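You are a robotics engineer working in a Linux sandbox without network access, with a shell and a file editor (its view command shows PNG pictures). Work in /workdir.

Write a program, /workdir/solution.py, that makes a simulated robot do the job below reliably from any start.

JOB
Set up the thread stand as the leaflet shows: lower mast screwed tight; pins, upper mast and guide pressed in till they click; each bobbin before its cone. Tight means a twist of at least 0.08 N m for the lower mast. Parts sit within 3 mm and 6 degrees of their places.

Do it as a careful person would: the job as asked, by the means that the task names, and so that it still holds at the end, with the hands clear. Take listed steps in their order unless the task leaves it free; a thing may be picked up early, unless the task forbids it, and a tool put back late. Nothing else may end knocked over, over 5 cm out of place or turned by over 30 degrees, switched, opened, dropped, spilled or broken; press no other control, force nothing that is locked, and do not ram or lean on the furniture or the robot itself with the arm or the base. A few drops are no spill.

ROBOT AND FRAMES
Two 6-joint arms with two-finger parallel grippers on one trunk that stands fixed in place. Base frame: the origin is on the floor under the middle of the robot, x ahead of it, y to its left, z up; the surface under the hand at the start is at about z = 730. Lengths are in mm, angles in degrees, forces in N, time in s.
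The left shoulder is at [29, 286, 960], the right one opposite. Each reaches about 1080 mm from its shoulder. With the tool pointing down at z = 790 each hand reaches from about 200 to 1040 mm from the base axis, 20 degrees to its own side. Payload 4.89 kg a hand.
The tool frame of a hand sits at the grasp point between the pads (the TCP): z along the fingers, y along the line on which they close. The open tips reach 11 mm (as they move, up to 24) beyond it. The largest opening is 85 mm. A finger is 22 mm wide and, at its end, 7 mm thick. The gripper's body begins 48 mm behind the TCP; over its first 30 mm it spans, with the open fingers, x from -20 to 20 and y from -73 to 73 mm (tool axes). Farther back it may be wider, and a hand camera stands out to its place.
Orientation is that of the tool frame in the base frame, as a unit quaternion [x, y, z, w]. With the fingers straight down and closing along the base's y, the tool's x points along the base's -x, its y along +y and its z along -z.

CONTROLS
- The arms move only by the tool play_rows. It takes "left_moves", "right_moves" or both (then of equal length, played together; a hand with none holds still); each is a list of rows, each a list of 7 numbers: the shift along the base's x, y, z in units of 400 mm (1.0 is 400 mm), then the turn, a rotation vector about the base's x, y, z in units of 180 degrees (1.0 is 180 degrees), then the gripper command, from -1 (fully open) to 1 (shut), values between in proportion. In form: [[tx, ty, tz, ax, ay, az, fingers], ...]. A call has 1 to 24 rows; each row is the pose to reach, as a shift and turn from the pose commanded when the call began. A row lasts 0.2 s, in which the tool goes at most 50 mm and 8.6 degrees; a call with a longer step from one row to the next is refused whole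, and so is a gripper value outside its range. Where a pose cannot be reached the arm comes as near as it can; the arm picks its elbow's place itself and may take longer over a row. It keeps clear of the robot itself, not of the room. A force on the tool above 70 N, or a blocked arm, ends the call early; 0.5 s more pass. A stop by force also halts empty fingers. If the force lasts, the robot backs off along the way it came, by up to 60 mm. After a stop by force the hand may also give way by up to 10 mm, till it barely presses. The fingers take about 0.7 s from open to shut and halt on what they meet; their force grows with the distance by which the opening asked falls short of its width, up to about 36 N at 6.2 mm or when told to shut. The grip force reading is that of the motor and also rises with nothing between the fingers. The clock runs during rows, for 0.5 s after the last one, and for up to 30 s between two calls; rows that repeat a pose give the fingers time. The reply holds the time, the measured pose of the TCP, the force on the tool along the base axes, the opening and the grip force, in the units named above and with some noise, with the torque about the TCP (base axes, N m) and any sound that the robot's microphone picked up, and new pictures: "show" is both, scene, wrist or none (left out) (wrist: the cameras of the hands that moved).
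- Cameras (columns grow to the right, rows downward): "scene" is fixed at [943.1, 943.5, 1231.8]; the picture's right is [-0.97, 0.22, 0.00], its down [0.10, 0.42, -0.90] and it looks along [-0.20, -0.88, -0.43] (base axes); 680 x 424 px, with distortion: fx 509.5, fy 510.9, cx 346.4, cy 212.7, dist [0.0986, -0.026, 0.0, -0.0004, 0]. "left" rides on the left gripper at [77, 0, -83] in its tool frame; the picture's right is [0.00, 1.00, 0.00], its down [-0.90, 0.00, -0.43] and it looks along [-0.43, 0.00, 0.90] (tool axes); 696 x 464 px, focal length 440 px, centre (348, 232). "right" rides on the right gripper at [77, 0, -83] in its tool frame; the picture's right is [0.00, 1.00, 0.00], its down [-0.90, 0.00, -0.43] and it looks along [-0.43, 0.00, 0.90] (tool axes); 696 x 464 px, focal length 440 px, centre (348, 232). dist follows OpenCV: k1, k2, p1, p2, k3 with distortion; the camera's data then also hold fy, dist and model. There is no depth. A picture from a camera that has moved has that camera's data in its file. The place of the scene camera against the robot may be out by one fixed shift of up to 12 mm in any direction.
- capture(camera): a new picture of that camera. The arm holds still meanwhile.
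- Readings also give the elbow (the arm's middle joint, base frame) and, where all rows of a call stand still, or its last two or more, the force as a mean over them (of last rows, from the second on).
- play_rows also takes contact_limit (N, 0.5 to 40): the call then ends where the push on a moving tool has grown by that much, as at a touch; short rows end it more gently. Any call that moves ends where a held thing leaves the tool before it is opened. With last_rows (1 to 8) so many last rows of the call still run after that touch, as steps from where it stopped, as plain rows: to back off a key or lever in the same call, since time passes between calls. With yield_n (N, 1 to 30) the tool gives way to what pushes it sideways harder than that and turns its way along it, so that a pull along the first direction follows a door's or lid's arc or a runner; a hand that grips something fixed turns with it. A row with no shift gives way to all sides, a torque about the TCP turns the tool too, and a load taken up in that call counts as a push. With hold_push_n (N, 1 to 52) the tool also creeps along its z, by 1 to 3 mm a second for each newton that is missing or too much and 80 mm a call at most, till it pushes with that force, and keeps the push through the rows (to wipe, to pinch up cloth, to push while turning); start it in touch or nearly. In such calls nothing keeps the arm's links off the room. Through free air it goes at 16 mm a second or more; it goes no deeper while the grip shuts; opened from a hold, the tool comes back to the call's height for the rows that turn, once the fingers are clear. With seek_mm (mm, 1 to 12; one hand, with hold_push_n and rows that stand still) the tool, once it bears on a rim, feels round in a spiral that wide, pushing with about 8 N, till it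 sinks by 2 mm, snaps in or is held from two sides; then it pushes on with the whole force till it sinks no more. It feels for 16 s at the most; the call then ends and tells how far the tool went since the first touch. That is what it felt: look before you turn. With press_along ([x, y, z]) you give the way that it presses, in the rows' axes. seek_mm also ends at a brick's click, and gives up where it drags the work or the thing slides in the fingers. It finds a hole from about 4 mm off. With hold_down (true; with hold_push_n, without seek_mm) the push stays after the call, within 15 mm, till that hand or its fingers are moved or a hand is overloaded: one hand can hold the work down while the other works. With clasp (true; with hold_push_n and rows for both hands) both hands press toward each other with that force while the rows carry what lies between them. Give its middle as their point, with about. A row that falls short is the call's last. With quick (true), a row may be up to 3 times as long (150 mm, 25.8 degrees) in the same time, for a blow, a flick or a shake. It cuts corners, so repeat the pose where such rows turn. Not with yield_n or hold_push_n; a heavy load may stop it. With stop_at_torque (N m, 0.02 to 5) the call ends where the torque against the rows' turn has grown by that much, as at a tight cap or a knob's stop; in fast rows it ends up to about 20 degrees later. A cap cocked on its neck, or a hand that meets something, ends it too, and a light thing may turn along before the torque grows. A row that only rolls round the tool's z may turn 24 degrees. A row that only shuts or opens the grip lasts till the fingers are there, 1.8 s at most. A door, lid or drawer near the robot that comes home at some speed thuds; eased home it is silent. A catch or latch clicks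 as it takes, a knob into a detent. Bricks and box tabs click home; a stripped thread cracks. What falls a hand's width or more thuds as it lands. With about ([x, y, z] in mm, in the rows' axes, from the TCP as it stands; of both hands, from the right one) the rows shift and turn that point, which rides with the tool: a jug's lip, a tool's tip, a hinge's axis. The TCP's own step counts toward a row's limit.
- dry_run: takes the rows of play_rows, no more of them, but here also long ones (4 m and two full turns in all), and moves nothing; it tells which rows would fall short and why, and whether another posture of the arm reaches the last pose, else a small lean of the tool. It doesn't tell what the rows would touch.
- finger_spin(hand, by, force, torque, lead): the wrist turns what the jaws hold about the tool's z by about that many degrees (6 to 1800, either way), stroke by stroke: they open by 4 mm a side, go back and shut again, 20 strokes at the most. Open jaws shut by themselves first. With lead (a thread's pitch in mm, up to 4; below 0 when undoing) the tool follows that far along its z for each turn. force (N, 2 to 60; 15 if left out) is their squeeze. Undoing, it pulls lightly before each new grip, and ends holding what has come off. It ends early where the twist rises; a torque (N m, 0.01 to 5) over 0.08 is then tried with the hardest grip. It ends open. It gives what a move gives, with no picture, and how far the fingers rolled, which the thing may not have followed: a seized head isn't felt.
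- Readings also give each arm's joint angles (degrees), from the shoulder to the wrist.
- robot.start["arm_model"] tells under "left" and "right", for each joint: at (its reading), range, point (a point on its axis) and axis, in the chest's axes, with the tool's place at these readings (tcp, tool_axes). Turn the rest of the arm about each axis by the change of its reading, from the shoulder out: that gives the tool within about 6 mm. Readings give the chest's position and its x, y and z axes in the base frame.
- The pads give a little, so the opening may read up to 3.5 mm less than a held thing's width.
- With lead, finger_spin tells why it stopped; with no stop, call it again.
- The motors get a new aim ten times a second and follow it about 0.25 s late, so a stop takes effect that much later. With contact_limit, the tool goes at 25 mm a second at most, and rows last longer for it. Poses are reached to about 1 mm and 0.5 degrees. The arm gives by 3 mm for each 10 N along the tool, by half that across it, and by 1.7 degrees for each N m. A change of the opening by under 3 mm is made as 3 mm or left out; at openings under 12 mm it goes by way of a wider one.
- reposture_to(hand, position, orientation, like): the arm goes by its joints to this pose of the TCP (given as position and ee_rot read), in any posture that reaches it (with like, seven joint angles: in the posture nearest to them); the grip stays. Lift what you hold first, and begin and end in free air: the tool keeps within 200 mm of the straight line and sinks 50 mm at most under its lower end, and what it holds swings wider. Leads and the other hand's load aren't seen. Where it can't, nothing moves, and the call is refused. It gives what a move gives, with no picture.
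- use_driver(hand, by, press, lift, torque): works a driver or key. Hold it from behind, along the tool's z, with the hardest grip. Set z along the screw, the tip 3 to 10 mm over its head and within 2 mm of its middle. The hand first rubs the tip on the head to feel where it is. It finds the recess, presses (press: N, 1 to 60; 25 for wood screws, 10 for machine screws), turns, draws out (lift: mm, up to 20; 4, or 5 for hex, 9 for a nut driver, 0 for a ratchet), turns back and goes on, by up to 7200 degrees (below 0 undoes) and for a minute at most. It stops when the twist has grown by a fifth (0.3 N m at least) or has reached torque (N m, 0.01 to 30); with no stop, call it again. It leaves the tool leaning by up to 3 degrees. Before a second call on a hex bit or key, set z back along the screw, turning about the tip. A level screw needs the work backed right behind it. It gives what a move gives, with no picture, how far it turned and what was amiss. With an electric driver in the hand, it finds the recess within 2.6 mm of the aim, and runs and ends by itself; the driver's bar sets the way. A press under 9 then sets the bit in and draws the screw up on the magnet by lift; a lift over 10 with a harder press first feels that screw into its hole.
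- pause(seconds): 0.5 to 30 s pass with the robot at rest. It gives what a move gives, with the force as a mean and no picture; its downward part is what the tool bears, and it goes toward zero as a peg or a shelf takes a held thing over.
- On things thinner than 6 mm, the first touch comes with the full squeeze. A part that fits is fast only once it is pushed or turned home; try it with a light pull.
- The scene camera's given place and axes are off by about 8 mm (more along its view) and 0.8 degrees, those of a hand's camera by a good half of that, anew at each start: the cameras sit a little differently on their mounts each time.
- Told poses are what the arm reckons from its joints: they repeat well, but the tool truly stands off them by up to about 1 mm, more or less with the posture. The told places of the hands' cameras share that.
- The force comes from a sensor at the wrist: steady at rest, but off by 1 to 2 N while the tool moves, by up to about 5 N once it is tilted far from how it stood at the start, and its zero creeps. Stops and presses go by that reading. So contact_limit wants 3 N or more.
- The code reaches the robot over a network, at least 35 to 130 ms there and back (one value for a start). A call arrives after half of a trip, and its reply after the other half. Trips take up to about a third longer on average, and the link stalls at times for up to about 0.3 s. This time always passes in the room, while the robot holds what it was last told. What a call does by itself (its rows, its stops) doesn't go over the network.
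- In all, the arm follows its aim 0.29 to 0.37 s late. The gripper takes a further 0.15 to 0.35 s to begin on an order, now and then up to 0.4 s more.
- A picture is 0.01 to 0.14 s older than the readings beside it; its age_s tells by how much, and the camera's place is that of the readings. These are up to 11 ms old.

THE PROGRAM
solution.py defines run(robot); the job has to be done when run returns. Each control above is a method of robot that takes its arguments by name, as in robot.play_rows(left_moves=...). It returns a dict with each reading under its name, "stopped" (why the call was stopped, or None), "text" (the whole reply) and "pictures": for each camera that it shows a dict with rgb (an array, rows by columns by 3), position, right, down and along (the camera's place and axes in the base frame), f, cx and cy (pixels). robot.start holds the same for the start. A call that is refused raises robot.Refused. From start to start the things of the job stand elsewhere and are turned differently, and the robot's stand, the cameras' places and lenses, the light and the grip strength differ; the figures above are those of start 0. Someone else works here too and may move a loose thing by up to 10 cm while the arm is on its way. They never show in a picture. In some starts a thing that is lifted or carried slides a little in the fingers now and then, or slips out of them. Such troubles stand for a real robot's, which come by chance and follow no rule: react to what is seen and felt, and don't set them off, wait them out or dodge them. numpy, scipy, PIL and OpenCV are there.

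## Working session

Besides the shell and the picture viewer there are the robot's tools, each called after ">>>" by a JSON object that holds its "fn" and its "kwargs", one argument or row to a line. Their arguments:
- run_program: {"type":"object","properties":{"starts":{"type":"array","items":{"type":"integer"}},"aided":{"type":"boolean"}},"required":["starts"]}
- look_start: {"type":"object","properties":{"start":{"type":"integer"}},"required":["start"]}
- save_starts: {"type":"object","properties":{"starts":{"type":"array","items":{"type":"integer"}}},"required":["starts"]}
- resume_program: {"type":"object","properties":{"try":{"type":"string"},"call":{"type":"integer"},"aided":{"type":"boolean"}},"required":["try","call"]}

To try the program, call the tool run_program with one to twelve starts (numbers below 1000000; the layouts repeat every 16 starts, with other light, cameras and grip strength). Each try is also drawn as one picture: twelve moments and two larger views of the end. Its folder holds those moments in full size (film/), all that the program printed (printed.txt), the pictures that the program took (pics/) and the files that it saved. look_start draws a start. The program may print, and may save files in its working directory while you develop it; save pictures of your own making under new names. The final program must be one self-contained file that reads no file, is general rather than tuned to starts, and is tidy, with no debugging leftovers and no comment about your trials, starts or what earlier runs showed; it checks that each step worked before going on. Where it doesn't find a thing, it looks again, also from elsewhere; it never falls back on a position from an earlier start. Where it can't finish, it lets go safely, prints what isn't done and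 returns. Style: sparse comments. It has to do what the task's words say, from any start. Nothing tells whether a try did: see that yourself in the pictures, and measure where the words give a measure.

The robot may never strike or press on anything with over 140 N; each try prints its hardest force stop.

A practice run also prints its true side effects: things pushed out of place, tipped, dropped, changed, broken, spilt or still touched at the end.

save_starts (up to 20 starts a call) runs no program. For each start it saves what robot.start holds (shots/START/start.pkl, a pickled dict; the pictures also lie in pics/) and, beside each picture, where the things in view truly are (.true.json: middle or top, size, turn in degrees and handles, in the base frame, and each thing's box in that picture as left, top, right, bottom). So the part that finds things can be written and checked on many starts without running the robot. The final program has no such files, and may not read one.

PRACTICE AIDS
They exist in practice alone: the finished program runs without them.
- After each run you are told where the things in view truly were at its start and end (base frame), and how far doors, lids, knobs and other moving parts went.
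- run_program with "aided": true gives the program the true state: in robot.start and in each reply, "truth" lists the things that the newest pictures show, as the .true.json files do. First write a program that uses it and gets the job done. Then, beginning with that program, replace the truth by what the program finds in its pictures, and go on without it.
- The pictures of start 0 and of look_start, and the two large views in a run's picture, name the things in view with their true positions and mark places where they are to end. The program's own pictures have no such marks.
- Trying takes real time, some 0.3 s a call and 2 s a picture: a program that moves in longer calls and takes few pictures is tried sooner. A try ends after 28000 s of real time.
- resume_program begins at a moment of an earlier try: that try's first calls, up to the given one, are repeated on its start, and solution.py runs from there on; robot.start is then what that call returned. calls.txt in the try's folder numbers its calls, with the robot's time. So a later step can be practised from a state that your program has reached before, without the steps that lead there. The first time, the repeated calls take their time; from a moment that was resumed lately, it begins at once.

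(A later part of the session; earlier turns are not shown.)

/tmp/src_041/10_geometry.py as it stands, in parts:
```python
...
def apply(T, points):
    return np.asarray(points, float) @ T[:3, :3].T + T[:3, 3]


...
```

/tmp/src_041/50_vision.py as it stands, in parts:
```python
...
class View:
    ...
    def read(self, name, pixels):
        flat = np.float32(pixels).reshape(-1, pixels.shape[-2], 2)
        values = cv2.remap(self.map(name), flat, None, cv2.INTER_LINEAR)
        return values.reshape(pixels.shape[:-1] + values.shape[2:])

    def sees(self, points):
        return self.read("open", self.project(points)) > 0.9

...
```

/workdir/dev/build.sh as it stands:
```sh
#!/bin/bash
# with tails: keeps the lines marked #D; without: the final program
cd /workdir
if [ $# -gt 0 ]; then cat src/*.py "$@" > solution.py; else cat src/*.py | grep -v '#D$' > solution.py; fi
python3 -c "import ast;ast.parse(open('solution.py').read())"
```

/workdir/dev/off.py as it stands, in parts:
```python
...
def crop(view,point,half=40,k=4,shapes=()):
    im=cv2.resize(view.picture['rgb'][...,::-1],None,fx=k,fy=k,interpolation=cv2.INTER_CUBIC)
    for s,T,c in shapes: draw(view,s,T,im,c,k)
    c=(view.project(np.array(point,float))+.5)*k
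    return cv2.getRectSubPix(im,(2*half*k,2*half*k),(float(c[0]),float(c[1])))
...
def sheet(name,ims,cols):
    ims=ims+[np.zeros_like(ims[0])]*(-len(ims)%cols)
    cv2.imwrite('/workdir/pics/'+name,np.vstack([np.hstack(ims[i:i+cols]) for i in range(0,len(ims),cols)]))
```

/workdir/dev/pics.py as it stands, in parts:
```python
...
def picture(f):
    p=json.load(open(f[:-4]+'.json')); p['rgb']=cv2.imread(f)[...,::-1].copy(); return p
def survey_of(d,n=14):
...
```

View /workdir/runs/041_start220/film.png

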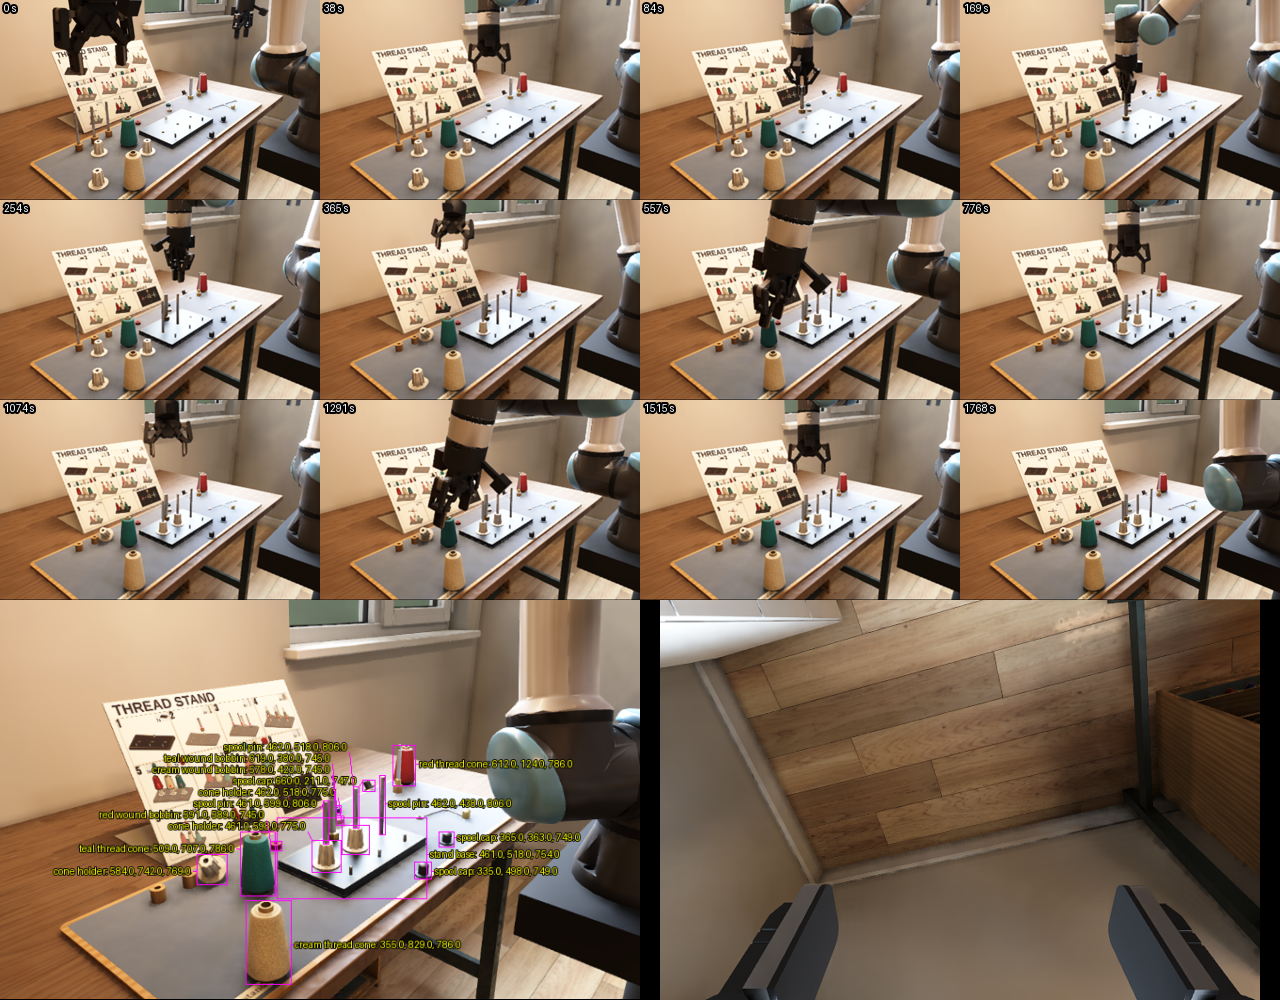

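```bash
cd /workdir && cat dev/pics.py; ls runs/041_start220; ls runs/041_start220/pics | wc -l; ls runs/041_start220/pics | sed -n '1,400p' | grep png | tr '\n' ' ' | cut -c1-1500; sed -n 330,760p solution.py
```

```text
"""rebuilds the survey of a final-build run from its pics/ folder"""
exec(open('/workdir/dev/off.py').read())
def picture(f):
    p=json.load(open(f[:-4]+'.json')); p['rgb']=cv2.imread(f)[...,::-1].copy(); return p
def survey_of(d,n=14):
    rb=Rb(); rb.start=pickle.load(open('/workdir/shots/%d/start.pkl'%(num(d)%16),'rb')); j=Job(rb)
    files=[f for f in sorted(glob.glob(d+'/pics/*.png'),key=lambda f:int(os.path.basename(f).split('_')[0])) if '/000_' not in f]
    j.hand=h=j.hands['right' in files[0]]
    first=[View(picture(d+'/pics/000_%s.png'%x.side),x) for x in j.hands]
    V=[View(picture(f),h) for f in files[:n]]
    j.mat=find_mat(first+V[:1]); j.stand=facing_robot(find_base(V[0],j.mat)[0])
    j.stand,s=fit(BASE_GILDING,j.stand,V[:14],(10,10,5,.05,.05,2),(12,10,8,6,4,3,2,2),j.things(),hand=h)
    j.mat[2,3]=j.stand[2,3]-BASE_HEIGHT
    j.mat=fit(MAT_EDGES,j.mat,V[:14],(15,15,.01,.01,.01,3),(24,16,12,8,5,3))[0]
    return j,V
calls.txt
film
film.png
pics
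printed.txt
solution.py
714
000_left.png 000_right.png 000_scene.png 004_left.png 006_left.png 009_left.png 011_left.png 014_left.png 016_left.png 019_left.png 021_left.png 024_left.png 028_left.png 031_left.png 034_left.png 036_left.png 039_left.png 042_left.png 048_left.png 051_left.png 060_left.png 072_left.png 074_left.png 080_left.png 082_left.png 090_left.png 092_left.png 098_left.png 100_left.png 110_left.png 112_left.png 117_left.png 120_left.png 127_left.png 131_left.png 136_left.png 138_left.png 147_left.png 150_left.png 155_left.png 159_left.png 162_left.png 164_left.png 167_left.png 169_left.png 171_left.png 174_left.png 176_left.png 178_left.png 180_left.png 182_left.png 184_left.png 188_left.png 190_left.png 192_left.png 194_left.png 196_left.png 199_left.png 201_left.png 203_left.png 205_left.png 207_left.png 209_left.png 211_left.png 213_left.png 216_left.png 218_left.png 220_left.png 222_left.png 224_left.png 226_left.png 228_left.png 230_left.png 233_left.png 238_left.png 240_left.png 249_left.png 251_left.png 253_left.png 255_left.png 257_left.png 259_left.png 261_left.png 263_left.png 265_left.png 268_left.png 270_left.png 272_left.png 274_left.png 276_left.png 278_left.png 280_left.png 282_left.png 284_left.png 287_left.png 289_left.png 292_left.png 294_left.png 296_left.png 298_left.png 300_left.png 302_left.png 304_left.png 306_left.png 309_left.png 312_left.png 314_left.png 316_left.png 318_left.png 320_left.png 323_left.png 325_left.png 327_left.png 329_left.png 331_left.png 333


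class Lost(Exception):
    """A step went wrong in a way that a fresh look may mend."""


def tool_turn(yaw, tilt):
    """Fingers down, then tilted forward (the camera sinks), then turned about the vertical."""
    return turn(Z, yaw) @ turn(Y, -tilt) @ FINGERS_DOWN


def fingertip(opening):
    """How far the tips stand beyond the TCP: they swing on 57 mm links."""
    return 24 - 57.15 * (1 - np.cos(np.arcsin(opening / 114.3 - 0.103)))


@lru_cache
def hand_balls(opening):
    """Balls (x, y, z, radius) in the tool frame that fill the gripper and its camera."""
    y, z = opening / 2, fingertip(opening)
    finger = np.vstack([
        grid([-11, 0, 11], [y, y + 6.5], [z], [0]),
        grid([-7.5, 0, 7.5], [y + 3.5], z - np.arange(4, 36, 6), [3.5]),
        grid([-4, 4], [y + 7], z - np.arange(15, 46, 8), [6]),
        *[grid([-7, 7], [(1 - f) * (y + 23) + f * (y / 10 + 60)], [(1 - f) * (z - 48) - f * 70], [10])
          for f in (0, 0.33, 0.67, 1)],
        grid([-13, 0, 13], [y / 2 + 9], [z / 2 - 50], [7]),
        grid([-14, -7, 0, 7, 14], [0, 10, 20], [-54], [6]),
        grid([0], [8, 25], [-68, -86], [21]),
        grid([0], [48], [-74], [14]),
    ])
    flange = np.c_[31 * SPINS[::2, :2, 0], np.tile([-109, 8], (12, 1))]
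    trunk = grid([0], [0], [-130, -155, -185, -215], [42])
    socket = grid([-38, -50], [-8, 8], [-87, -100, -113], [8])
    camera = [[45, 0, -117, 8], [56, 0, -112, 8], [66, 0, -107, 8], [85, 0, -97, 21]]
    return np.vstack([finger, finger * [1, -1, 1, 1], flange, trunk, socket, camera])


def posture(side, poses):
    """For tool poses (n, 4, 4): how near each is to the arm's limits (1 or more: beyond them), the last
    joint's angle, balls (n, k, 4) that fill the wrist and forearm, and the upper arm's ends (n, 2, 3)."""
    mirror = np.array([1, 1 if side == "left" else -1, 1])
    tcp, x, z = (poses[:, :3, 3] - SHOULDERS[side]) * mirror, poses[:, :3, 0] * mirror, poses[:, :3, 2] * mirror
    wrist = tcp - WRIST_TO_TCP * z
    pan = np.arctan2(wrist[:, 1], wrist[:, 0]) + np.arcsin(np.minimum(WRIST_ASIDE / norm(wrist[:, :2], axis=1), 1))
    out = np.c_[np.cos(pan), np.sin(pan), 0 * pan]
    aside = np.cross(Z, out)
    link = unit(np.cross(z, aside))
    end = wrist - WRIST_LINK * link + WRIST_ASIDE * aside
    ahead, span = np.sum(end * out, 1), norm(end, axis=1)
    bend = np.arccos(np.clip((span ** 2 - UPPER_ARM ** 2 - FOREARM ** 2) / (2 * UPPER_ARM * FOREARM), -1, 1))
    lift = np.arctan2(ahead, end[:, 2]) - np.arctan2(FOREARM * np.sin(bend), UPPER_ARM + FOREARM * np.cos(bend))
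    roll = np.degrees(np.arctan2(np.sum(np.cross(link, x) * z, 1), -np.sum(link * x, 1)))
    strain = np.max([(span - 740) / 72, (198 - span) / 50, (260 - ahead) / 170, (abs(roll) - 150) / 21,
                     (abs(np.sum(z * aside, 1)) - 0.7) / 0.23, 0 * span], axis=0)
    elbow = UPPER_ARM * (np.sin(lift)[:, None] * out + np.cos(lift)[:, None] * Z)
    middles = [wrist, wrist + 30 * link, end - WRIST_ASIDE * aside, end - 65 * aside, end, end + 30 * aside]
    middles += [end + f * (elbow - end) for f in (0.2, 0.4, 0.6)]
    middles = np.stack(middles, 1) * mirror + SHOULDERS[side]
    upper = np.stack([-WRIST_ASIDE * aside, elbow - WRIST_ASIDE * aside], 1) * mirror + SHOULDERS[side]
    return strain, roll, np.concatenate([middles, np.full(middles.shape[:2] + (1,), 52.)], 2), upper


def line(start, goal, extra_turn=0):
    """Closely spaced poses from start to goal; extra_turn sends the hand the other way round."""
    yaw = wrap(2 * np.degrees(np.arctan2(*Rotation.from_matrix(goal[:3, :3] @ start[:3, :3].T).as_quat()[2:])))
    rest = twist_between(start, pose(goal[:3, 3], turn(Z, -yaw)[:3, :3] @ goal[:3, :3]))
    yaw = np.radians(yaw + extra_turn)
    f = np.linspace(0, 1, 2 + int(max(norm(rest[:3]) / 10, np.hypot(yaw, norm(rest[3:])) / 0.06)))[:, None]
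    poses = np.tile(start, (len(f), 1, 1))
    poses[:, :3, :3] = (Rotation.from_rotvec(f * yaw * Z) * Rotation.from_rotvec(f * rest[3:])).as_matrix() @ start[:3, :3]
    poses[:, :3, 3] += f * rest[:3]
    return poses


def paced(path, step):
    """Poses for rows along a path (its start left out), easing in and out."""
    twists = [twist_between(A, B) for A, B in zip(path, path[1:])]
    effort = np.cumsum([0] + [max(norm(t[:3]) / step, np.degrees(norm(t[3:])) / ROW_DEGREES, 1e-6) for t in twists])
    pace = np.ones(int(np.ceil(effort[-1])))
    if len(pace) > 2:
        pace = np.r_[0.5, pace[1:], 0.5]
    spots = np.interp(np.cumsum(pace)[:-1] / pace.sum() * effort[-1], effort, np.arange(len(path)))
    return [twisted(path[int(s)], s % 1 * twists[int(s)]) for s in spots] + [path[-1]]


class Hand:
    def __init__(self, robot, side):
        self.robot, self.side = robot, side
        self.mount = np.eye(4)      # the camera's true pose in its told one
        self.bias = np.zeros(6)     # the tool's pose by the last picture, less that by the readings
        self.calibrated = self.clicked = False
        self.load = None
        self.fingers = WIDEST
        self.note(robot.start)

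    def note(self, reply, aim=None):
        """Takes in a reply. pose is where the tool is; aim is where it is told to be, and lies beyond in a push."""
        self.reply = reply
        sounds = [text for text in reply["text"].splitlines() if text.startswith("heard")]
        self.clicked |= any("snap" in sound or "click" in sound for sound in sounds)
        self.opening = reply[self.side + "_opening"]
        axes = Rotation.from_quat(reply[self.side + "_ee_rot"]).as_matrix()
        self.pose = twisted(pose(reply[self.side + "_position"], axes), self.bias)
        self.stopped = reply["stopped"] or ("out of reach" if "out of reach" in reply["text"] else None)
        self.aim = self.pose if aim is None or self.stopped else aim
        return reply

    def play(self, poses, **options):
        """Plays the poses as rows. Returns why they were stopped, or None."""
        for first in range(0, len(poses), CALL_ROWS):
            chunk = poses[first:first + CALL_ROWS]
            rows = [[*(twist_between(self.aim, T) / ROW_UNITS).tolist(), 1 - 2 * self.fingers / WIDEST] for T in chunk]
            try:
                reply = self.robot.play_rows(**{self.side + "_moves": rows}, **options)
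            except self.robot.Refused as refusal:
                raise Lost(f"a move was refused: {refusal}")
            self.note(reply, None if "hold_push_n" in options else chunk[-1])
            if self.load and self.opening < self.load.width - 5:
                self.load = None
                raise Lost("it slipped out of the fingers")
            if self.stopped:
                break
        return self.stopped

    def follow(self, poses):
        """Moves through free air and lets the arm settle. If it meets something, it goes back a little."""
        trail = [self.aim] + poses
        stopped = self.play(poses + poses[-1:])
        if stopped:
            here = np.argmin([norm(twist_between(T, self.pose) * np.repeat([1, 200], 3)) for T in trail])
            self.play(paced(line(self.aim, trail[max(here - 2, 0)]), 15))
        if stopped or norm(self.pose[:3, 3] - poses[-1][:3, 3]) > 6:
            raise Lost(f"the {self.side} arm fell short of its pose ({stopped})")

    def move(self, goal, step=15):
        self.follow(paced(line(self.aim, goal), step))

    def feel(self, by, force, step=2.5, first=0):
        """Shifts the aim slowly by this much, after a first small jump. True if the tool met something on the way."""
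        poses = paced(line(moved(self.aim, first), moved(self.aim, first + by)), step)
        return bool(self.play(poses + poses[-1:], contact_limit=force))

    def push_down(self, way, force):
        """Lowers the tool by way and on, so that it pushes with this force on what stops it there or before."""
        self.feel((self.pose[2, 3] - self.aim[2, 3] - way - GIVE * force - 1) * Z, force, 1.5 if way < 20 else 5)

    def relax(self):
        if norm(self.aim[:3, 3] - self.pose[:3, 3]) > 2:
            self.play([moved(self.aim, self.pose[:3, 3] - self.aim[:3, 3])])

    def set_fingers(self, opening):
        self.fingers = float(min(opening, WIDEST))
        if opening:
            self.load = None
        if abs(self.fingers - self.opening) > 3:
            self.play([self.aim])

    def back_off(self):
        self.relax()
        if self.fingers < 1 < self.opening:
            self.set_fingers(self.opening + SPARE)
        self.move(self.aim @ shift(z=-STAND_OFF), 12)

    def load_pose(self):
        return self.pose @ self.load.inside

    def balls(self, poses, opening=None, load=None):
        """Balls (n, k, 4) that fill hand, load and forearm at these poses."""
        own = hand_balls(max(self.opening, self.fingers) if opening is None else opening)
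        if load is not None:
            own = np.vstack([own, load])
        middles = own[:, :3] @ poses[:, :3, :3].transpose(0, 2, 1) + poses[:, None, :3, 3]
        radii = np.broadcast_to(own[:, 3:], middles.shape[:2] + (1,))
        return np.concatenate([np.concatenate([middles, radii], 2), posture(self.side, poses)[2]], 1)

    def solids(self, T):
        """What the other arm must keep clear of when this one's tool is at T."""
        shoulder, elbow = posture(self.side, T[None])[3][0]
        upper = aligned(pose((shoulder + elbow) / 2), elbow - shoulder), (110, 0, UPPER_ARM / 2 + 110)
        return [upper] + [(pose(b[:3]), (b[3] + 45, 0, b[3] + 45)) for b in self.balls(T[None])[0] if b[3] > 20]

    def snap(self):
        view = View(self.robot.capture(camera=self.side)["pictures"][self.side], self)
        self.bias += twist_between(self.pose, view.tool)
        self.pose = self.aim = view.tool
        return view


# ---------------------------------------------------------------- keeping clear

def clearance(balls, solids):
    """For balls (n, k, 4): the least gap to the solids, one figure for each of the n; 30 stands for any wider gap too."""
    gap = np.full(balls.shape[:2], 30.)
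    lows, highs = balls.min(0), balls.max(0)
    middles, spans = (lows + highs)[:, :3].T / 2, (highs - lows)[:, :3].T / 2 + highs[:, 3] + 30
    for place, (hx, hy, hz) in solids:
        reach = abs(place[:3, :3]) @ [hx, hy or hx, hz]
        near = np.flatnonzero(np.all(abs(middles - place[:3, 3:]) < spans + reach[:, None], 0))
        if len(near):
            x, y, z = abs(np.moveaxis((balls[:, near, :3] - place[:3, 3]) @ place[:3, :3], 2, 0))
            q = np.array([x - hx, y - hy, z - hz] if hy else [np.sqrt(x * x + y * y) - hx, z - hz])
            distance = norm(np.maximum(q, 0), axis=0) + np.minimum(q.max(0), 0)
            gap[:, near] = np.minimum(gap[:, near], distance - balls[:, near, 3])
    return gap.min(1)


def furniture(mat):
    """The robot's own mount, the walls, and the leaflet that stands behind the mat."""
    return [box(-200, 170, -590, 590, 700, 802), *[(pose(shoulder - 40 * Z), (85, 0, 125)) for shoulder in SHOULDERS.values()],
            box(-2000, 2000, 500, 900, -100, 1500, mat), box(1400, 1800, -2000, 2000, -100, 1500, mat),
            box(-195, 195, 250, 400, -20, 110, mat), box(-213, 213, 0, 302, -25, 2, mat @ LEAFLET_PLACE)]


def lifted(hand, T, height):
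    """T raised to this height, and drawn in towards the shoulder if the arm could not reach it there."""
    T = moved(T, max(0, height - T[2, 3]) * Z)
    inward = unit((SHOULDERS[hand.side] - T[:3, 3]) * [1, 1, 0])
    options = np.array([moved(T, d * inward) for d in (0, 20, 40, 70, 100, 150, -40, -80)])
    return options[np.argmin(np.maximum(posture(hand.side, options)[0], 0.8))]


def swung(hand, path, drawn_in):
    """The path bent so that the wrist swings round the shoulder, drawn in by so much half way."""
    wrist = (path[:, :2, 3] - WRIST_TO_TCP * path[:, :2, 2] - SHOULDERS[hand.side][:2]) @ [1, 1j]
    f = np.linspace(0, 1, len(path))
    radius = abs(wrist[0]) * (1 - f) + abs(wrist[-1]) * f - drawn_in * np.sin(np.pi * f)
    bent = radius * np.exp(1j * (np.angle(wrist[0]) * (1 - f) + np.angle(wrist[-1]) * f)) - wrist
    path = path.copy()
    path[:, :2, 3] += np.c_[bent.real, bent.imag]
    return path


def route(hand, goal, solids, lowest):
    """The lowest free way to goal (up, across, down) as poses for rows."""
    load = None if hand.load is None else hand.load.balls()

    def gaps(poses):
        return clearance(hand.balls(np.array(poses), load=load), solids)

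    def workable(path):
        strain, roll, *_ = posture(hand.side, path)
        return strain.max() < max(1, strain[0] + 0.02) and np.abs(np.diff(roll)).max() < 40

    start_gap, goal_gap = gaps([hand.aim, goal])
    low = max(lowest, min(hand.aim[2, 3], goal[2, 3]))
    for margin in (20, 8, 2):
        for height in np.arange(low, 1180, 25):
            a, b = lifted(hand, hand.aim, height), lifted(hand, goal, height)
            straight = [line(a, b, extra) for extra in (0, 360, -360)]
            for across in filter(workable, straight + [swung(hand, p, d) for d in (0, 90, -70) for p in straight]):
                legs = [line(hand.aim, a), across, line(b, goal)]
                path = np.concatenate(legs)
                away = norm(path[:, None, :3, 3] - [hand.aim[:3, 3], goal[:3, 3]], axis=2)
                wanted = np.minimum(margin, np.min([start_gap - 2, goal_gap - 2] + away * 0.08, 1))
                if workable(path) and np.all(gaps(path) >= wanted):
                    legs = [paced(leg, 30 if hand.load else ROW_MM) for leg in legs if np.ptp(leg, axis=0).max() > 1e-6]
                    return [T for leg in legs for T in leg + leg[-1:]] or [goal]
    raise Lost(f"no free way for the {hand.side} hand")


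def viewpoints(hand, point, distance, solids, yaw=None, tilt=-15):
    """Free tool poses that have point in view, those first that come nearest to this yaw and tilt."""
    options = grid(np.arange(-180, 180, 15), [-28, -15, 0, 15, 30, 45], [0.8, 1, 1.25])
    poses = np.array([tool_turn((yaw or 0) + dy, t) for dy, t, _ in options])
    sight = CAMERA[:3, :3] @ unit(np.array([0, -0.1, 1]))
    poses[:, :3, 3] = point - distance * options[:, 2:] * (poses[:, :3, :3] @ sight) - poses[:, :3, :3] @ CAMERA[:3, 3]
    strain, roll, *_ = posture(hand.side, poses)
    turning = abs(roll - posture(hand.side, hand.aim[None])[1]) / 150 if yaw is None else abs(options[:, 0]) / 60
    cost = turning + abs(options[:, 1] - tilt) / 15 + 5 * abs(options[:, 2] - 1) + strain
    poses = poses[[i for i in np.argsort(cost) if strain[i] < 0.85][:120]]
    return poses[clearance(hand.balls(poses, WIDEST), solids) > 20] if len(poses) else poses


@lru_cache
def grips(kind):
    """Ways to hold a part, the plainest first: a cost, and the tool's poses in the part's frame all round its axis."""
    body, options = kind.shape.pieces[0], []
    shoulder = body.heights[body.radii > kind.width / 4].max()
    for tilt in (*range(-60, 61, 10), *range(75, 136, 15), *range(-75, -136, -15)):
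        shallowest = 1 if abs(tilt) > 45 and not kind.rack else max(-4.5, kind.hold + 3.2 - shoulder)
        lowerings = (0,) if abs(tilt) < 55 else range(0, kind.hold - 19, 18) if kind.rack else (0, -3, -8) if kind.brim else (0,)
        options += [(abs(tilt - 2) / 20 + less / 4 + abs(lower) / 12, tilt, kind.depth - less, kind.hold - lower)
                    for less in ((0, 2, 3, 4, 5) if kind.depth < 7 else (0, 2, 4, 7, 10, 12, 14))
                    for lower in lowerings if kind.depth - less > shallowest]
    spins = SPINS[SPINS[:, 1, 0] > 0.2] if kind is GUIDE else SPINS    # the guide's arm stays in the camera's view
    return [(cost, spins @ shift(z=hold) @ tool_turn(0, tilt) @ shift(z=depth - fingertip(kind.width)))
            for cost, tilt, depth, hold in sorted(options)]


def overreach(kind, grasps):
    """How far the fingertips go beyond the part's axis."""
    return np.sum((grasps @ [0, 0, fingertip(kind.width), 1])[..., :2] * grasps[..., :2, 2], -1)


def stance(hand, kind, place, grasps, rise, ground, solids, held):
    """For each grasp on a part at place: how awkward it is to come in, and to lift the part by rise (inf: not at all).
    A grip that is already made may use up the margins that were left in planning it."""
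    tools = place @ grasps
    way_in = [tools @ shift(z=-d) for d in np.linspace(0, STAND_OFF, 4)]
    poses = np.array(way_in + [shift(z=h) @ tools for h in (rise / 2, rise + 10)])
    strain = posture(hand.side, poses.reshape(-1, 4, 4))[0].reshape(len(poses), -1).max(0)
    cost = np.where(strain < (0.97 if held else 0.9), 2 * strain ** 2, np.inf)
    if kind.rack and not held:
        # Tips that stop short of a lying rod's axis go on down to the ground, which takes level jaws.
        cost[(overreach(kind, grasps) < 2) & (abs(tools[:, 2, 1]) > 0.13)] = np.inf
    own = [] if held else solids_of([(kind.shape, place)])
    for opening, margin in ((kind.width + 8, -1.5), (kind.width + SPARE, 1.5)):
        if len(fine := np.flatnonzero(np.isfinite(cost))):
            balls = hand.balls(tools[fine], opening)
            cost[fine] += np.interp(clearance(balls, ground), (-2 if held else 1.4, 1.5), (8, 0), left=np.inf)
            cost[fine[clearance(balls, own) < margin]] = np.inf
    if len(fine := np.flatnonzero(np.isfinite(cost))):
        balls = hand.balls(poses[:, fine].reshape(-1, 4, 4), kind.width + SPARE)
        gap = clearance(balls, solids).reshape(len(poses), -1).min(0)
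        cost[fine] += np.interp(gap, (0.5 if held else 2.4, 2.5, 4, 6, 9, 16), (9, 5, 3, 1.4, 0.6, 0), left=np.inf)
    return cost


# ---------------------------------------------------------------- seeing

class View:
    def __init__(self, picture, hand):
        self.picture, self.hand, self.opening = picture, hand, hand.opening
        axes = Rotation.from_matrix(np.c_[picture["right"], picture["down"], picture["along"]]).as_matrix()
        self.told = pose(picture["position"], axes)
        self.tool = self.told @ inv(CAMERA)
        self.lens = np.array([[picture["f"], 0, picture["cx"]], [0, picture["f"], picture["cy"]], [0, 0, 1]])
        self.maps, self.changes = {}, None

    @property
    def camera(self):
        return self.told @ self.hand.mount

    def project(self, points):
        camera = self.camera
        q = (points - camera[:3, 3]) @ camera[:3, :3]
        return np.clip(q[..., :2] / np.maximum(q[..., 2:], 1), -1.5, 1.5) * self.lens[0, 0] + self.lens[:2, 2]

    def homography(self, plane):
        return self.lens @ (inv(self.camera) @ plane)[:3, [0, 1, 3]]

    def compare(self, earlier, plane):
        """Makes changes: this view with all blanked out that an earlier one from the same place showed too."""
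        now, warp = self.map("tone"), self.homography(plane) @ inv(earlier.homography(plane))
        before, seen = (cv2.warpPerspective(earlier.map(name), warp, now.shape[1::-1]) for name in ("tone", "open"))
        seen *= self.map("open")
        before *= np.median(now[seen > 0.9] / before[seen > 0.9], 0)
        self.changes = View(self.picture, self.hand)
        self.changes.maps = {"open": seen, "tone": now - np.clip(now, cv2.erode(before, None), cv2.dilate(before, None))}

    def map(self, name):
        if name not in self.maps:
            is_mask = name in ("open", "around load")
            self.maps[name] = self.unhidden(name == "around load") if is_mask else self.filtered(name)
        return self.maps[name]

    def read(self, name, pixels):
        flat = np.float32(pixels).reshape(-1, pixels.shape[-2], 2)
        values = cv2.remap(self.map(name), flat, None, cv2.INTER_LINEAR)
        return values.reshape(pixels.shape[:-1] + values.shape[2:])

    def sees(self, points):
        return self.read("open", self.project(points)) > 0.9

    def colour(self, points):
        r, g, b = np.log(self.read("tone", self.project(points)) ** 2 + 2).T
        return np.median([g, r - g, b - g], 1)

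    def unhidden(self, holding):
        """1 where the fingers don't hide the scene."""
        mask = np.zeros(self.picture["rgb"].shape[:2], np.float32)
        mask[4:-4, 4:-4] = 1
        y, z = self.opening / 2, fingertip(self.opening)
        back = 6 if holding else -12
        for block in (grid([back, 12], [y - 0.5, y + 14], [z + 1, z - 50]),
                      grid([back, 14], [y + 6, y + 36], [z - 38, z - 60]),
                      np.r_[grid([back * 1.7, 20], [y + 14], [z - 34]), grid([back * 1.7, 20], [y / 2 + 4], [-60])]):
            for side in (-1, 1):
                corners = self.project(apply(self.tool, block * [1, side, 1]))
                cv2.fillConvexPoly(mask, cv2.convexHull(np.int32(corners)), 0)
        return mask

    def filtered(self, name):
        rgb = cv2.GaussianBlur(np.float32(self.picture["rgb"]), (0, 0), 0.7)
        if name == "tone":
            return np.sqrt(rgb + 4)
        if name == "gilt":
            return cv2.morphologyEx((rgb[..., 0] + rgb[..., 1]) / 2 - rgb[..., 2], cv2.MORPH_TOPHAT, np.ones((11, 11))) / 40
        r, _, b = cv2.split(np.log(rgb + 6))
        lit = np.clip((b - np.median(b) + 0.3) / 0.5, 0, 1)
        warm, cool = np.percentile((b - r)[lit > 0.5], (25, 96))
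        return lit * np.clip((b - r - warm) / max(cool - warm, 0.3), 0, 1)


def match_edges(view, shape, T, reach, held, screens):
    """Looks across each edge of the shape at pose T for the picture's edge (for the gilding: its line).
    Returns the points, the pixels a millimetre's move of each would make, the misses in pixels and the strengths."""
    camera = view.camera
    points, ways = shape.outline(apply(inv(T), camera[:3, 3]))
    points, ways = apply(T, points), ways @ T[:3, :3].T
    pixels = view.project(points)
    keep = (view.read("around load" if held else "open", pixels) > 0.9) & in_sight(points, camera[:3, 3], screens)
    points, ways, pixels = points[keep], ways[keep], pixels[keep]
    if not len(points):
        return points, points, np.zeros(0), np.zeros(0)
    along = unit(view.project(points + 0.1 * ways) - pixels)
    across = along[:, ::-1] * [1, -1]
    offsets = np.arange(-reach - 1, reach + 1.1, 0.5)
    probes = pixels[:, None] + offsets[:, None] * across[:, None]
    if shape is BASE_GILDING:
        signal = sum(view.read("gilt", probes + d * along[:, None]) for d in (-1, 0, 1)) / 3
        signal = (signal[:, :-2] + signal[:, 1:-1] + signal[:, 2:]) / 3
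    elif shape is MAT_EDGES:
        blue = view.read("blue", probes)
        signal = 8 * abs(blue[:, 2:] - blue[:, :-2])
    else:
        tone = sum(view.read("tone", probes + d * along[:, None]) for d in (-1, 0, 1)) / 3
        signal = norm(tone[:, 2:] - tone[:, :-2], axis=2) / 0.6
    if isinstance(shape, Band):
        radius = across * view.lens[0, 0] * shape.radius / norm(points - camera[:3, 3], axis=1, keepdims=True)
        gleam = view.project(points + shape.radius / 2 * Z) - pixels
        left, *middle, right = (view.read("tone", probes[:, 1:-1] + (gleam + f * radius)[:, None]).sum(2)
                                for f in (-1.3, -0.5, -0.25, 0, 0.25, 0.5, 1.3))
        band = np.maximum(np.mean(middle, 0) - (left + right) / 2 - abs(left - right) / 4, 0) / 2
        signal = np.where(abs(ways @ T[:3, 2:3]) > 0.9, band, signal)
    before, middle, after, offsets = signal[:, :-2], signal[:, 1:-1], signal[:, 2:], offsets[2:-2]
    peaks = np.where((middle >= before) & (middle > after), middle / (middle + 1), 0)
    pick = np.arange(len(points)), np.argmax(peaks * np.exp(-0.5 * (offsets / reach) ** 2), 1)
    bow = np.maximum(2 * middle[pick] - before[pick] - after[pick], 1e-6)
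    miss = offsets[pick[1]] + np.clip(0.25 * (after[pick] - before[pick]) / bow, -0.25, 0.25)
```

```bash
cd /workdir && sed -n 760,912p solution.py; sed -n 1,60p runs/041_start220/calls.txt | cut -c1-120 | head -5; cat dev/calls.py
```

```text
    miss = offsets[pick[1]] + np.clip(0.25 * (after[pick] - before[pick]) / bow, -0.25, 0.25)
    pull = np.stack([np.sum((view.project(points + 0.1 * d) - pixels) * across, 1) for d in (X, Y, Z)], 1) / 0.1
    return points, pull, miss, np.minimum(2 * peaks[pick], 1)


def fit(shape, T, views, leeway, reaches=(5, 4, 3, 2, 2), screens=(), pivot=0, held=False, hand=None):
    """Draws the shape from pose T onto the views' edges. leeway: how far it may be off along and about x, y, z (of the
    tool if held, else of the base frame), turning at the height pivot. With a hand, its camera's mount is fitted too.
    Returns the pose and the share of its edges that the pictures bear out."""
    frame = views[0].tool[:3, :3] if held else np.eye(3)
    spread = np.r_[leeway[:3], np.radians(leeway[3:])]
    prior = np.zeros((12, 12))
    prior[:6, :6] = np.kron(np.eye(2), frame.T) / spread[:, None]
    prior[6:, 6:] = np.diag(np.repeat([1 / 5, 1 / 0.01] if hand else [1e4, 1e4], 3))
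    start = now = T @ shift(z=pivot)
    for reach in reaches:
        rows, misses, strengths = [], [], []
        for view in views:
            points, pull, miss, strength = match_edges(view, shape, now @ shift(z=-pivot), reach, held, screens)
            axes, eye = view.camera[:3, :3], view.camera[:3, 3]
            rows.append(np.c_[pull, np.cross(points - now[:3, 3], pull), -pull @ axes, -np.cross(points - eye, pull) @ axes])
            misses.append(miss)
            strengths.append(strength)
        if sum(map(len, rows)) < 12:
            return T, 0
        rows, misses, strengths = np.vstack(rows), np.concatenate(misses), np.concatenate(strengths)
        back = prior @ np.r_[twist_between(now, start), twist_between(hand.mount, np.eye(4)) if hand else np.zeros(6)]
        step = np.zeros(12)
        for slack in (reach, reach / 2, reach / 4, reach / 4):
            weights = strengths / (1 + ((misses - rows @ step) / slack) ** 2) / 2
            step = np.linalg.solve(rows.T * weights @ rows + prior.T @ prior, rows.T * weights @ misses + prior.T @ back)
        now = twisted(now, step[:6])
        if hand:
            hand.mount = hand.mount @ twisted(np.eye(4), step[6:])
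    return now @ shift(z=-pivot), np.mean(strengths * np.exp(-0.5 * (misses - rows @ step) ** 2))


def best_of(fits):
    return max(fits, key=lambda found: found[1])


class Plan:
    """The views drawn onto level planes over a frame, in square cells; rows run along its y."""
    PAD = 80

    def __init__(self, views, frame, half, cell):
        self.views, self.frame, self.half, self.cell = views, frame, np.array(half), cell
        self.size = tuple(int(2 * h / cell) + 1 for h in half)
        self.slices = {}

    def place(self, spot):
        return self.frame @ shift(*np.array(spot) * self.cell - self.half)

    def draw(self, view, name, height=0):
        warp = view.homography(self.place((0, 0)) @ shift(z=height)) * [self.cell, self.cell, 1]
        return cv2.warpPerspective(view.map(name), warp, self.size, flags=cv2.INTER_LINEAR | cv2.WARP_INVERSE_MAP)

    def match(self, name, level, pattern, reach, yaws):
        """Slides and turns pattern(x, y) over the mean of a map, less level. Returns the best pose."""
        seen = [self.draw(view, "open") for view in self.views]
        total = sum(s * (np.minimum(self.draw(view, name), 1) - level) for s, view in zip(seen, self.views))
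        plan = total / np.maximum(sum(seen), 1)
        x, y = np.meshgrid(*[np.arange(-(reach // self.cell), reach // self.cell + 1) * self.cell] * 2)
        found = []
        for yaw in yaws:
            c, s = turn(Z, yaw)[:2, 0]
            match = cv2.filter2D(plan, -1, np.float32(pattern(c * x + s * y, c * y - s * x)), borderType=cv2.BORDER_CONSTANT)
            found.append((match.max(), cv2.minMaxLoc(match)[3], yaw))
        _, spot, yaw = max(found)
        return self.place(spot) @ turn(Z, yaw)

    def edges(self, height):
        """The edges on which the views agree at this height, as vectors of twice the gradient's angle."""
        if height not in self.slices:
            total, count = 0, 0.5
            for view in self.views:
                seen, tone = cv2.erode(self.draw(view, "open", height), None), self.draw(view, "tone", height)
                gx, gy = cv2.Sobel(tone, -1, 1, 0, scale=1 / 8), cv2.Sobel(tone, -1, 0, 1, scale=1 / 8)
                a, b = (gx * gx - gy * gy) @ np.ones(3, np.float32), (gx * gy) @ np.full(3, 2, np.float32)
                total, count = total + np.array([a, b]) * (seen / (cv2.magnitude(a, b) + 0.2)), count + seen
            self.slices[height] = np.pad(total / count, ((0, 0), (self.PAD,) * 2, (self.PAD,) * 2))
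        return self.slices[height]

    def points(self):
        return apply(self.frame, grid(*(np.arange(n) * self.cell - h for n, h in zip(self.size, self.half)), [0]))

    def candidates(self, shape, rests, allowed, count):
        """The poses, each one of the rests slid over the plan, at which the shape's outline from above fits best."""
        best, which = np.zeros(self.size[::-1], np.float32), np.zeros(self.size[::-1], int)
        for k, rest in enumerate(rests):
            score = np.zeros_like(best)
            points, ways = shape.outline(apply(inv(rest), 3000 * Z))
            points, ways = apply(rest, points), ways @ rest[:3, :3].T
            level = abs(ways[:, 2]) < 0.75
            for (x, y, z), way in zip(points[level], ways[level]):
                i, j = self.PAD + round(y / self.cell), self.PAD + round(x / self.cell)
                a, b = self.edges(4 * round(z / 4))[:, i:i + self.size[1], j:j + self.size[0]]
                twice = 2 * np.arctan2(way[1], way[0])
                cv2.scaleAdd(a, -np.cos(twice) / level.sum(), score, score)
                cv2.scaleAdd(b, -np.sin(twice) / level.sum(), score, score)
            which[score > best], best = k, np.maximum(score, best)
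        best *= allowed.reshape(self.size).T
        peaks = np.argwhere((best == cv2.dilate(best, np.ones((11, 11)))) & (best > 0.08))
        peaks = peaks[np.argsort(-best[tuple(peaks.T)])][:count]
        return [self.place((j, i)) @ rests[which[i, j]] for i, j in peaks]


def facing_robot(T):
    """T or T turned half round, whichever has its y point away from the robot."""
    return T if T[:2, 1] @ T[:2, 3] > 0 else T @ turn(Z, 180)


def find_mat(views):
    """The mat is blue up to its rim; its middle, which the base may cover, doesn't count."""
    def pattern(x, y):
        outside = np.maximum(abs(x) - 422, abs(y) - 157)
        return np.select([(abs(x) < 125) & (abs(y) < 100), outside < 0, outside < 40], [0, 1, -1])

    plan = Plan(views, shift(630, 0, TABLE_Z + MAT_HEIGHT), (560, 1100), 10)
    return facing_robot(plan.match("blue", 0.3, pattern, 540, range(0, 180, 2)))


def find_base(view, mat):
    def pattern(x, y):
        off = np.min([abs(np.maximum(abs(x) - 117.5, abs(y) - 67.5))] + [abs(np.hypot(x - u, y) - 8.25) for u in ROW], 0)
        line, halo = np.exp(-(off / 2.5) ** 2), np.exp(-(off / 9) ** 2)
        return line / line.sum() - halo / halo.sum()

    base = Plan([view], mat @ shift(z=BASE_HEIGHT), (330, 250), 2).match("gilt", 0, pattern, 150, range(-90, 90, 2))
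    return fit(BASE_GILDING, base, [view], (10, 10, 10, 1, 1, 3), (8, 6, 4, 3, 2))


def resting(shape, tilt, yaw_step, ground, spin=0):
    """Poses of a shape, spun and then tilted, that touch the height ground, its middle over the origin."""
    T = turn(X, tilt) @ turn(Z, spin) @ shift(*-shape.middle)
    lowest = min(apply(T @ piece.place, np.c_[0 * piece.radii, side * piece.radii, piece.heights])[:, 2].min()
                 for piece in shape.pieces for side in (-1, 1))
    return [turn(Z, yaw) @ moved(T, (ground - lowest) * Z) for yaw in range(0, 360, yaw_step)]


def propped(kind, yaw_step):
    """Poses of a long part with one end up on something, a list for each slope. The guide has three ends."""
    if kind is GUIDE:
        ways = [[(slope, spin) for spin in (0, 146, -146)] for slope in (10, 25, 42)]
    else:
        ways = [[(kind.lying - slope, 0), (kind.lying + slope, 0)] for slope in (8, 16, 26)]
    return [[T for tilt, spin in way for T in resting(kind.shape, tilt, yaw_step, 0, spin)] for way in ways]


def best_views(kind, T, views, screens=(), share=0.55):
    """The nearest six of the views that show at least this share of a part."""
    body = apply(T, kind.shape.balls[:, :3])
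    showing = [view for view in views if view.sees(body).mean() > share
1 4.7 s play_rows
2 9.0 s play_rows
3 9.0 s capture
4 13.3 s play_rows
5 13.4 s capture
import pickle,sys,numpy as np
r=pickle.load(open(sys.argv[1]+'/rec.pkl','rb')); side=sys.argv[4] if len(sys.argv)>4 else 'left'
t0=None
for i,(n,k,o) in enumerate(r['log'],1):
    if int(sys.argv[2])<=i<=int(sys.argv[3]):
        if n=='capture': print(i,'capture'); continue
        rows=k.get(side+'_moves'); d=np.round(np.array(rows[-1][:3])*400,1).tolist() if rows else ''
        extra=[l for l in o['text'].splitlines() if l.startswith(('heard','stopped'))]
        print(i,'t%.1f'%o['time_s'],n if n!='play_rows' else '%dr'%len(rows or []),d,{a:b for a,b in k.items() if 'moves' not in a} or '',o[side+'_position'],'F',o[side+'_ft_force'],'w',o[side+'_opening'],' '.join(e[:8]+'..'+e[-28:] if len(e)>40 else e for e in extra))
```

```bash
cd /workdir && export OMP_NUM_THREADS=1 && cat > /tmp/w1.py <<'EOF'
exec(open('/workdir/dev/pics.py').read())
d='runs/041_start220'
j,V=survey_of(d,14)
files=[f for f in sorted(glob.glob(d+'/pics/*.png'),key=lambda f:int(os.path.basename(f).split('_')[0])) if '/000_' not in f]
P=np.array([584,742,769.])
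ims=[]
for f in files:
    n=int(os.path.basename(f).split('_')[0])
    if not 125<n<215: continue
    v=View(picture(f),j.hand)
    if v.sees(P[None])[0]:
        im=crop(v,P,50,3); cv2.putText(im,str(n),(5,20),0,.6,(0,0,255),2); ims.append(im)
print(len(ims))
sheet('w220.png',ims[:20],5)
print(apply(inv(j.mat),P))
EOF
python3 /tmp/w1.py
```

```text
11
[-224.49  100.38   30.51]
```

View /workdir/pics/w220.png

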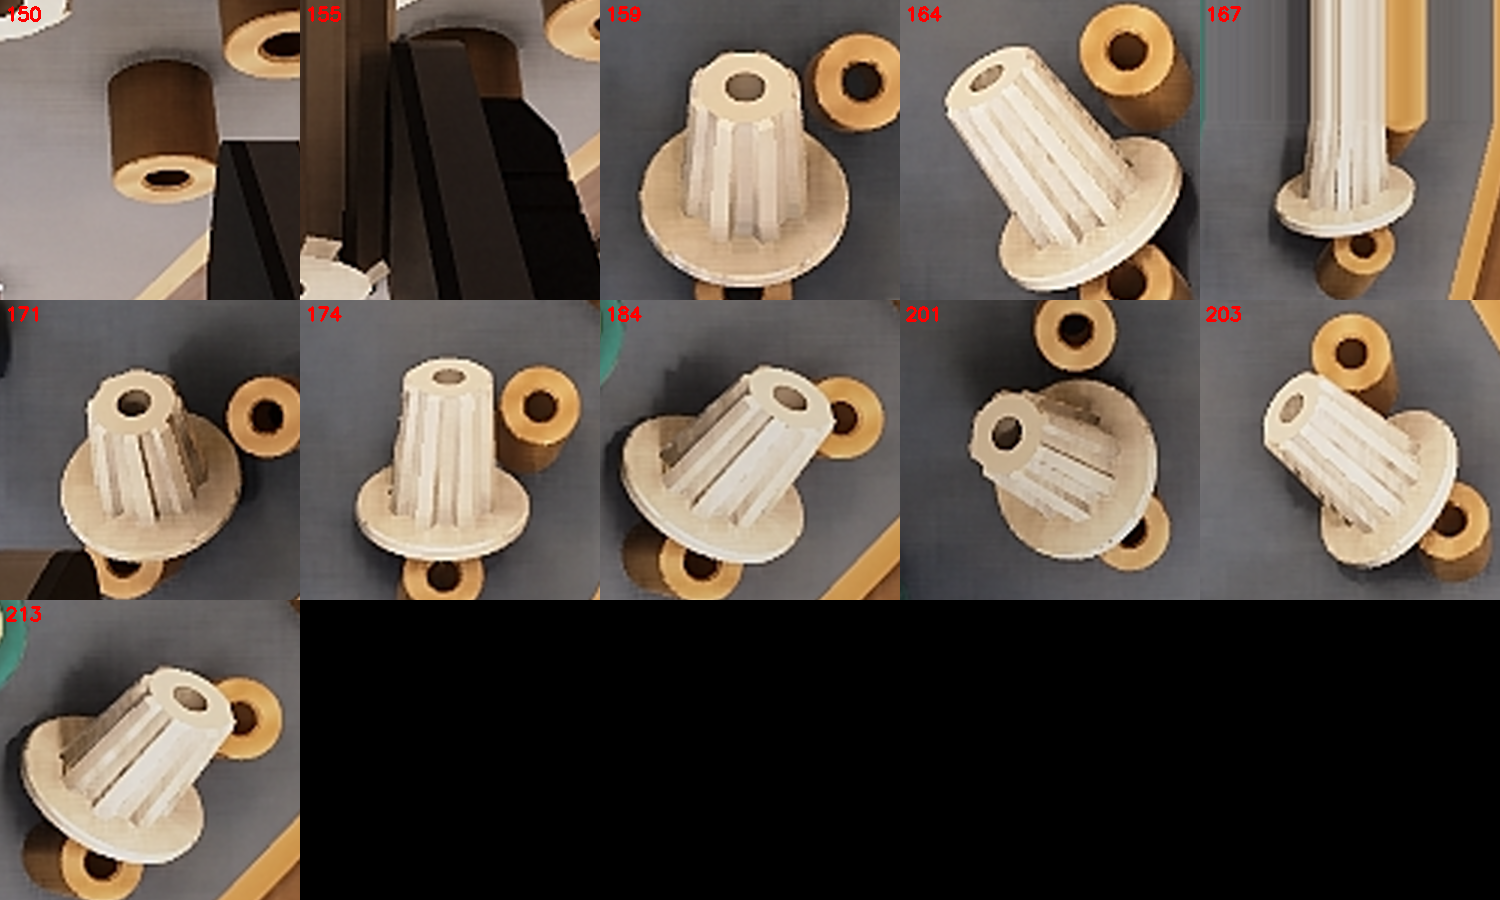

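```bash
cd /workdir && sed -n 912,935p solution.py; cat dev/restore.py
```

```text
    showing = [view for view in views if view.sees(body).mean() > share
               and np.mean(view.sees(body) & in_sight(body, view.camera[:3, 3], screens)) > share]
    return sorted(showing, key=lambda view: norm(view.camera[:3, 3] - T[:3, 3]))[:6]


def colour_match(kind, T, views, bare):
    """How well the colour at T, against that of the nearest bare mat, suits this kind: 1 if no kind suits better."""
    bare = bare[np.argsort(norm(bare - T[:3, 3], axis=1))]
    body, colours = apply(T, kind.shape.balls[:, :3]), []
    for view in views:
        own, around = (view.colour(np.vstack([points[view.sees(points)][:300], T[:3, 3]])) for points in (body, bare))
        colours.append(own - around)
    known = [kind.colour] + [other.colour for other, _ in STEPS]
    misfit = np.sum(((np.median(colours, 0) - known) / [0.8, 0.4, 0.5]) ** 2, 1)
    return np.exp(0.25 * (misfit.min() - misfit[0]))


# ---------------------------------------------------------------- knowing the table

SURVEY = ((-360, -70), (-360, 130), (-120, 100), (120, 100), (360, 130), (360, -70), (120, -90), (-120, -90))


def beyond(frame, half, points):
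    """How far the points lie outside the rectangle with these half sizes."""
"""helpers for building resuming solutions"""
import pickle,base64,subprocess,cv2
def first_views(run):
    r=pickle.load(open('/workdir/runs/'+run+'/rec.pkl','rb'))
    if r.get('first'): return r['first']
    n=next(i for i,v in enumerate(r['views']) if any(T is not None for T,_ in v['parts']))
    return [dict(side=v['side'],opening=v['opening'],picture={**v['picture'],'rgb':cv2.imencode('.jpg',v['picture']['rgb'],[1,98])[1]}) for v in r['views'][:n]]
def build(st,extra='',tails=()):
    open('/tmp/resume_tail.py','w').write('''
import base64 as _b
_ST=_pk.loads(_b.b64decode(%r))
_FIRST.extend(_ST['first'])
def _bearings(self):
    self.mat,self.stand=_ST['mat'],_ST['stand']; self.racks=[([STUD,PIN_CUP,MAST_CUP][c],T) for c,T in _ST['racks']]
    for p,(T,s) in zip(self.parts,_ST['parts']): p.pose,p.seated=T,s
    for h in self.hands:
        h.mount,h.calibrated,h.fingers=_ST['mounts'][h.side],_ST['cal'][h.side],_ST['fingers'][h.side]
        if h.side==_ST['side']: self.hand=h
    V=[]
    for v in _ST['first']:
        w=View({**v['picture'],'rgb':cv2.imdecode(v['picture']['rgb'],1)},self.hands[v['side']=='right']); w.opening=v['opening']; V.append(w)
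    self.first_views=V
Job.get_bearings=_bearings
_note=Hand.note
def _note2(self,reply,aim=None):
    if self.side+'_opening' not in reply: reply={**_ST['reply'],**{k:v for k,v in reply.items() if k=='pictures'}}
    return _note(self,reply,aim)
Hand.note=_note2
'''%(base64.b64encode(pickle.dumps(st)),)+extra)
    subprocess.check_call(['/workdir/dev/build.sh','dev/rec.py','/tmp/resume_tail.py',*tails])
```

```bash
cd /workdir && grep -l "037_start214" /tmp/*.py dev/*.py; ls -t /tmp/*.py | head -20; sed -n 140,162p runs/041_start220/calls.txt
```

```text
/tmp/r214.py
/tmp/w1.py
/tmp/final_041.py
/tmp/v6.py
/tmp/v5.py
/tmp/resume_tail.py
/tmp/mk124.py
/tmp/m4.py
/tmp/v4.py
/tmp/v3.py
/tmp/v2.py
/tmp/v.py
/tmp/mix.py
/tmp/mk214.py
/tmp/m3.py
/tmp/heldreg.py
/tmp/e1.py
/tmp/r222.py
/tmp/r214.py
/tmp/final_036.py
/tmp/matchk.py
140 356.4 s capture
141 360.0 s play_rows
142 360.0 s capture
143 362.4 s play_rows
144 362.5 s capture
145 365.3 s play_rows
146 365.4 s capture
147 368.1 s play_rows
148 368.2 s capture
149 370.8 s play_rows
150 370.9 s capture
151 373.5 s play_rows
152 373.5 s capture
153 376.1 s play_rows
154 376.2 s capture
155 379.0 s play_rows
156 379.1 s capture
157 384.7 s play_rows
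158 386.4 s play_rows
159 386.5 s capture
160 389.9 s play_rows
161 390.0 s capture
162 395.0 s play_rows
```

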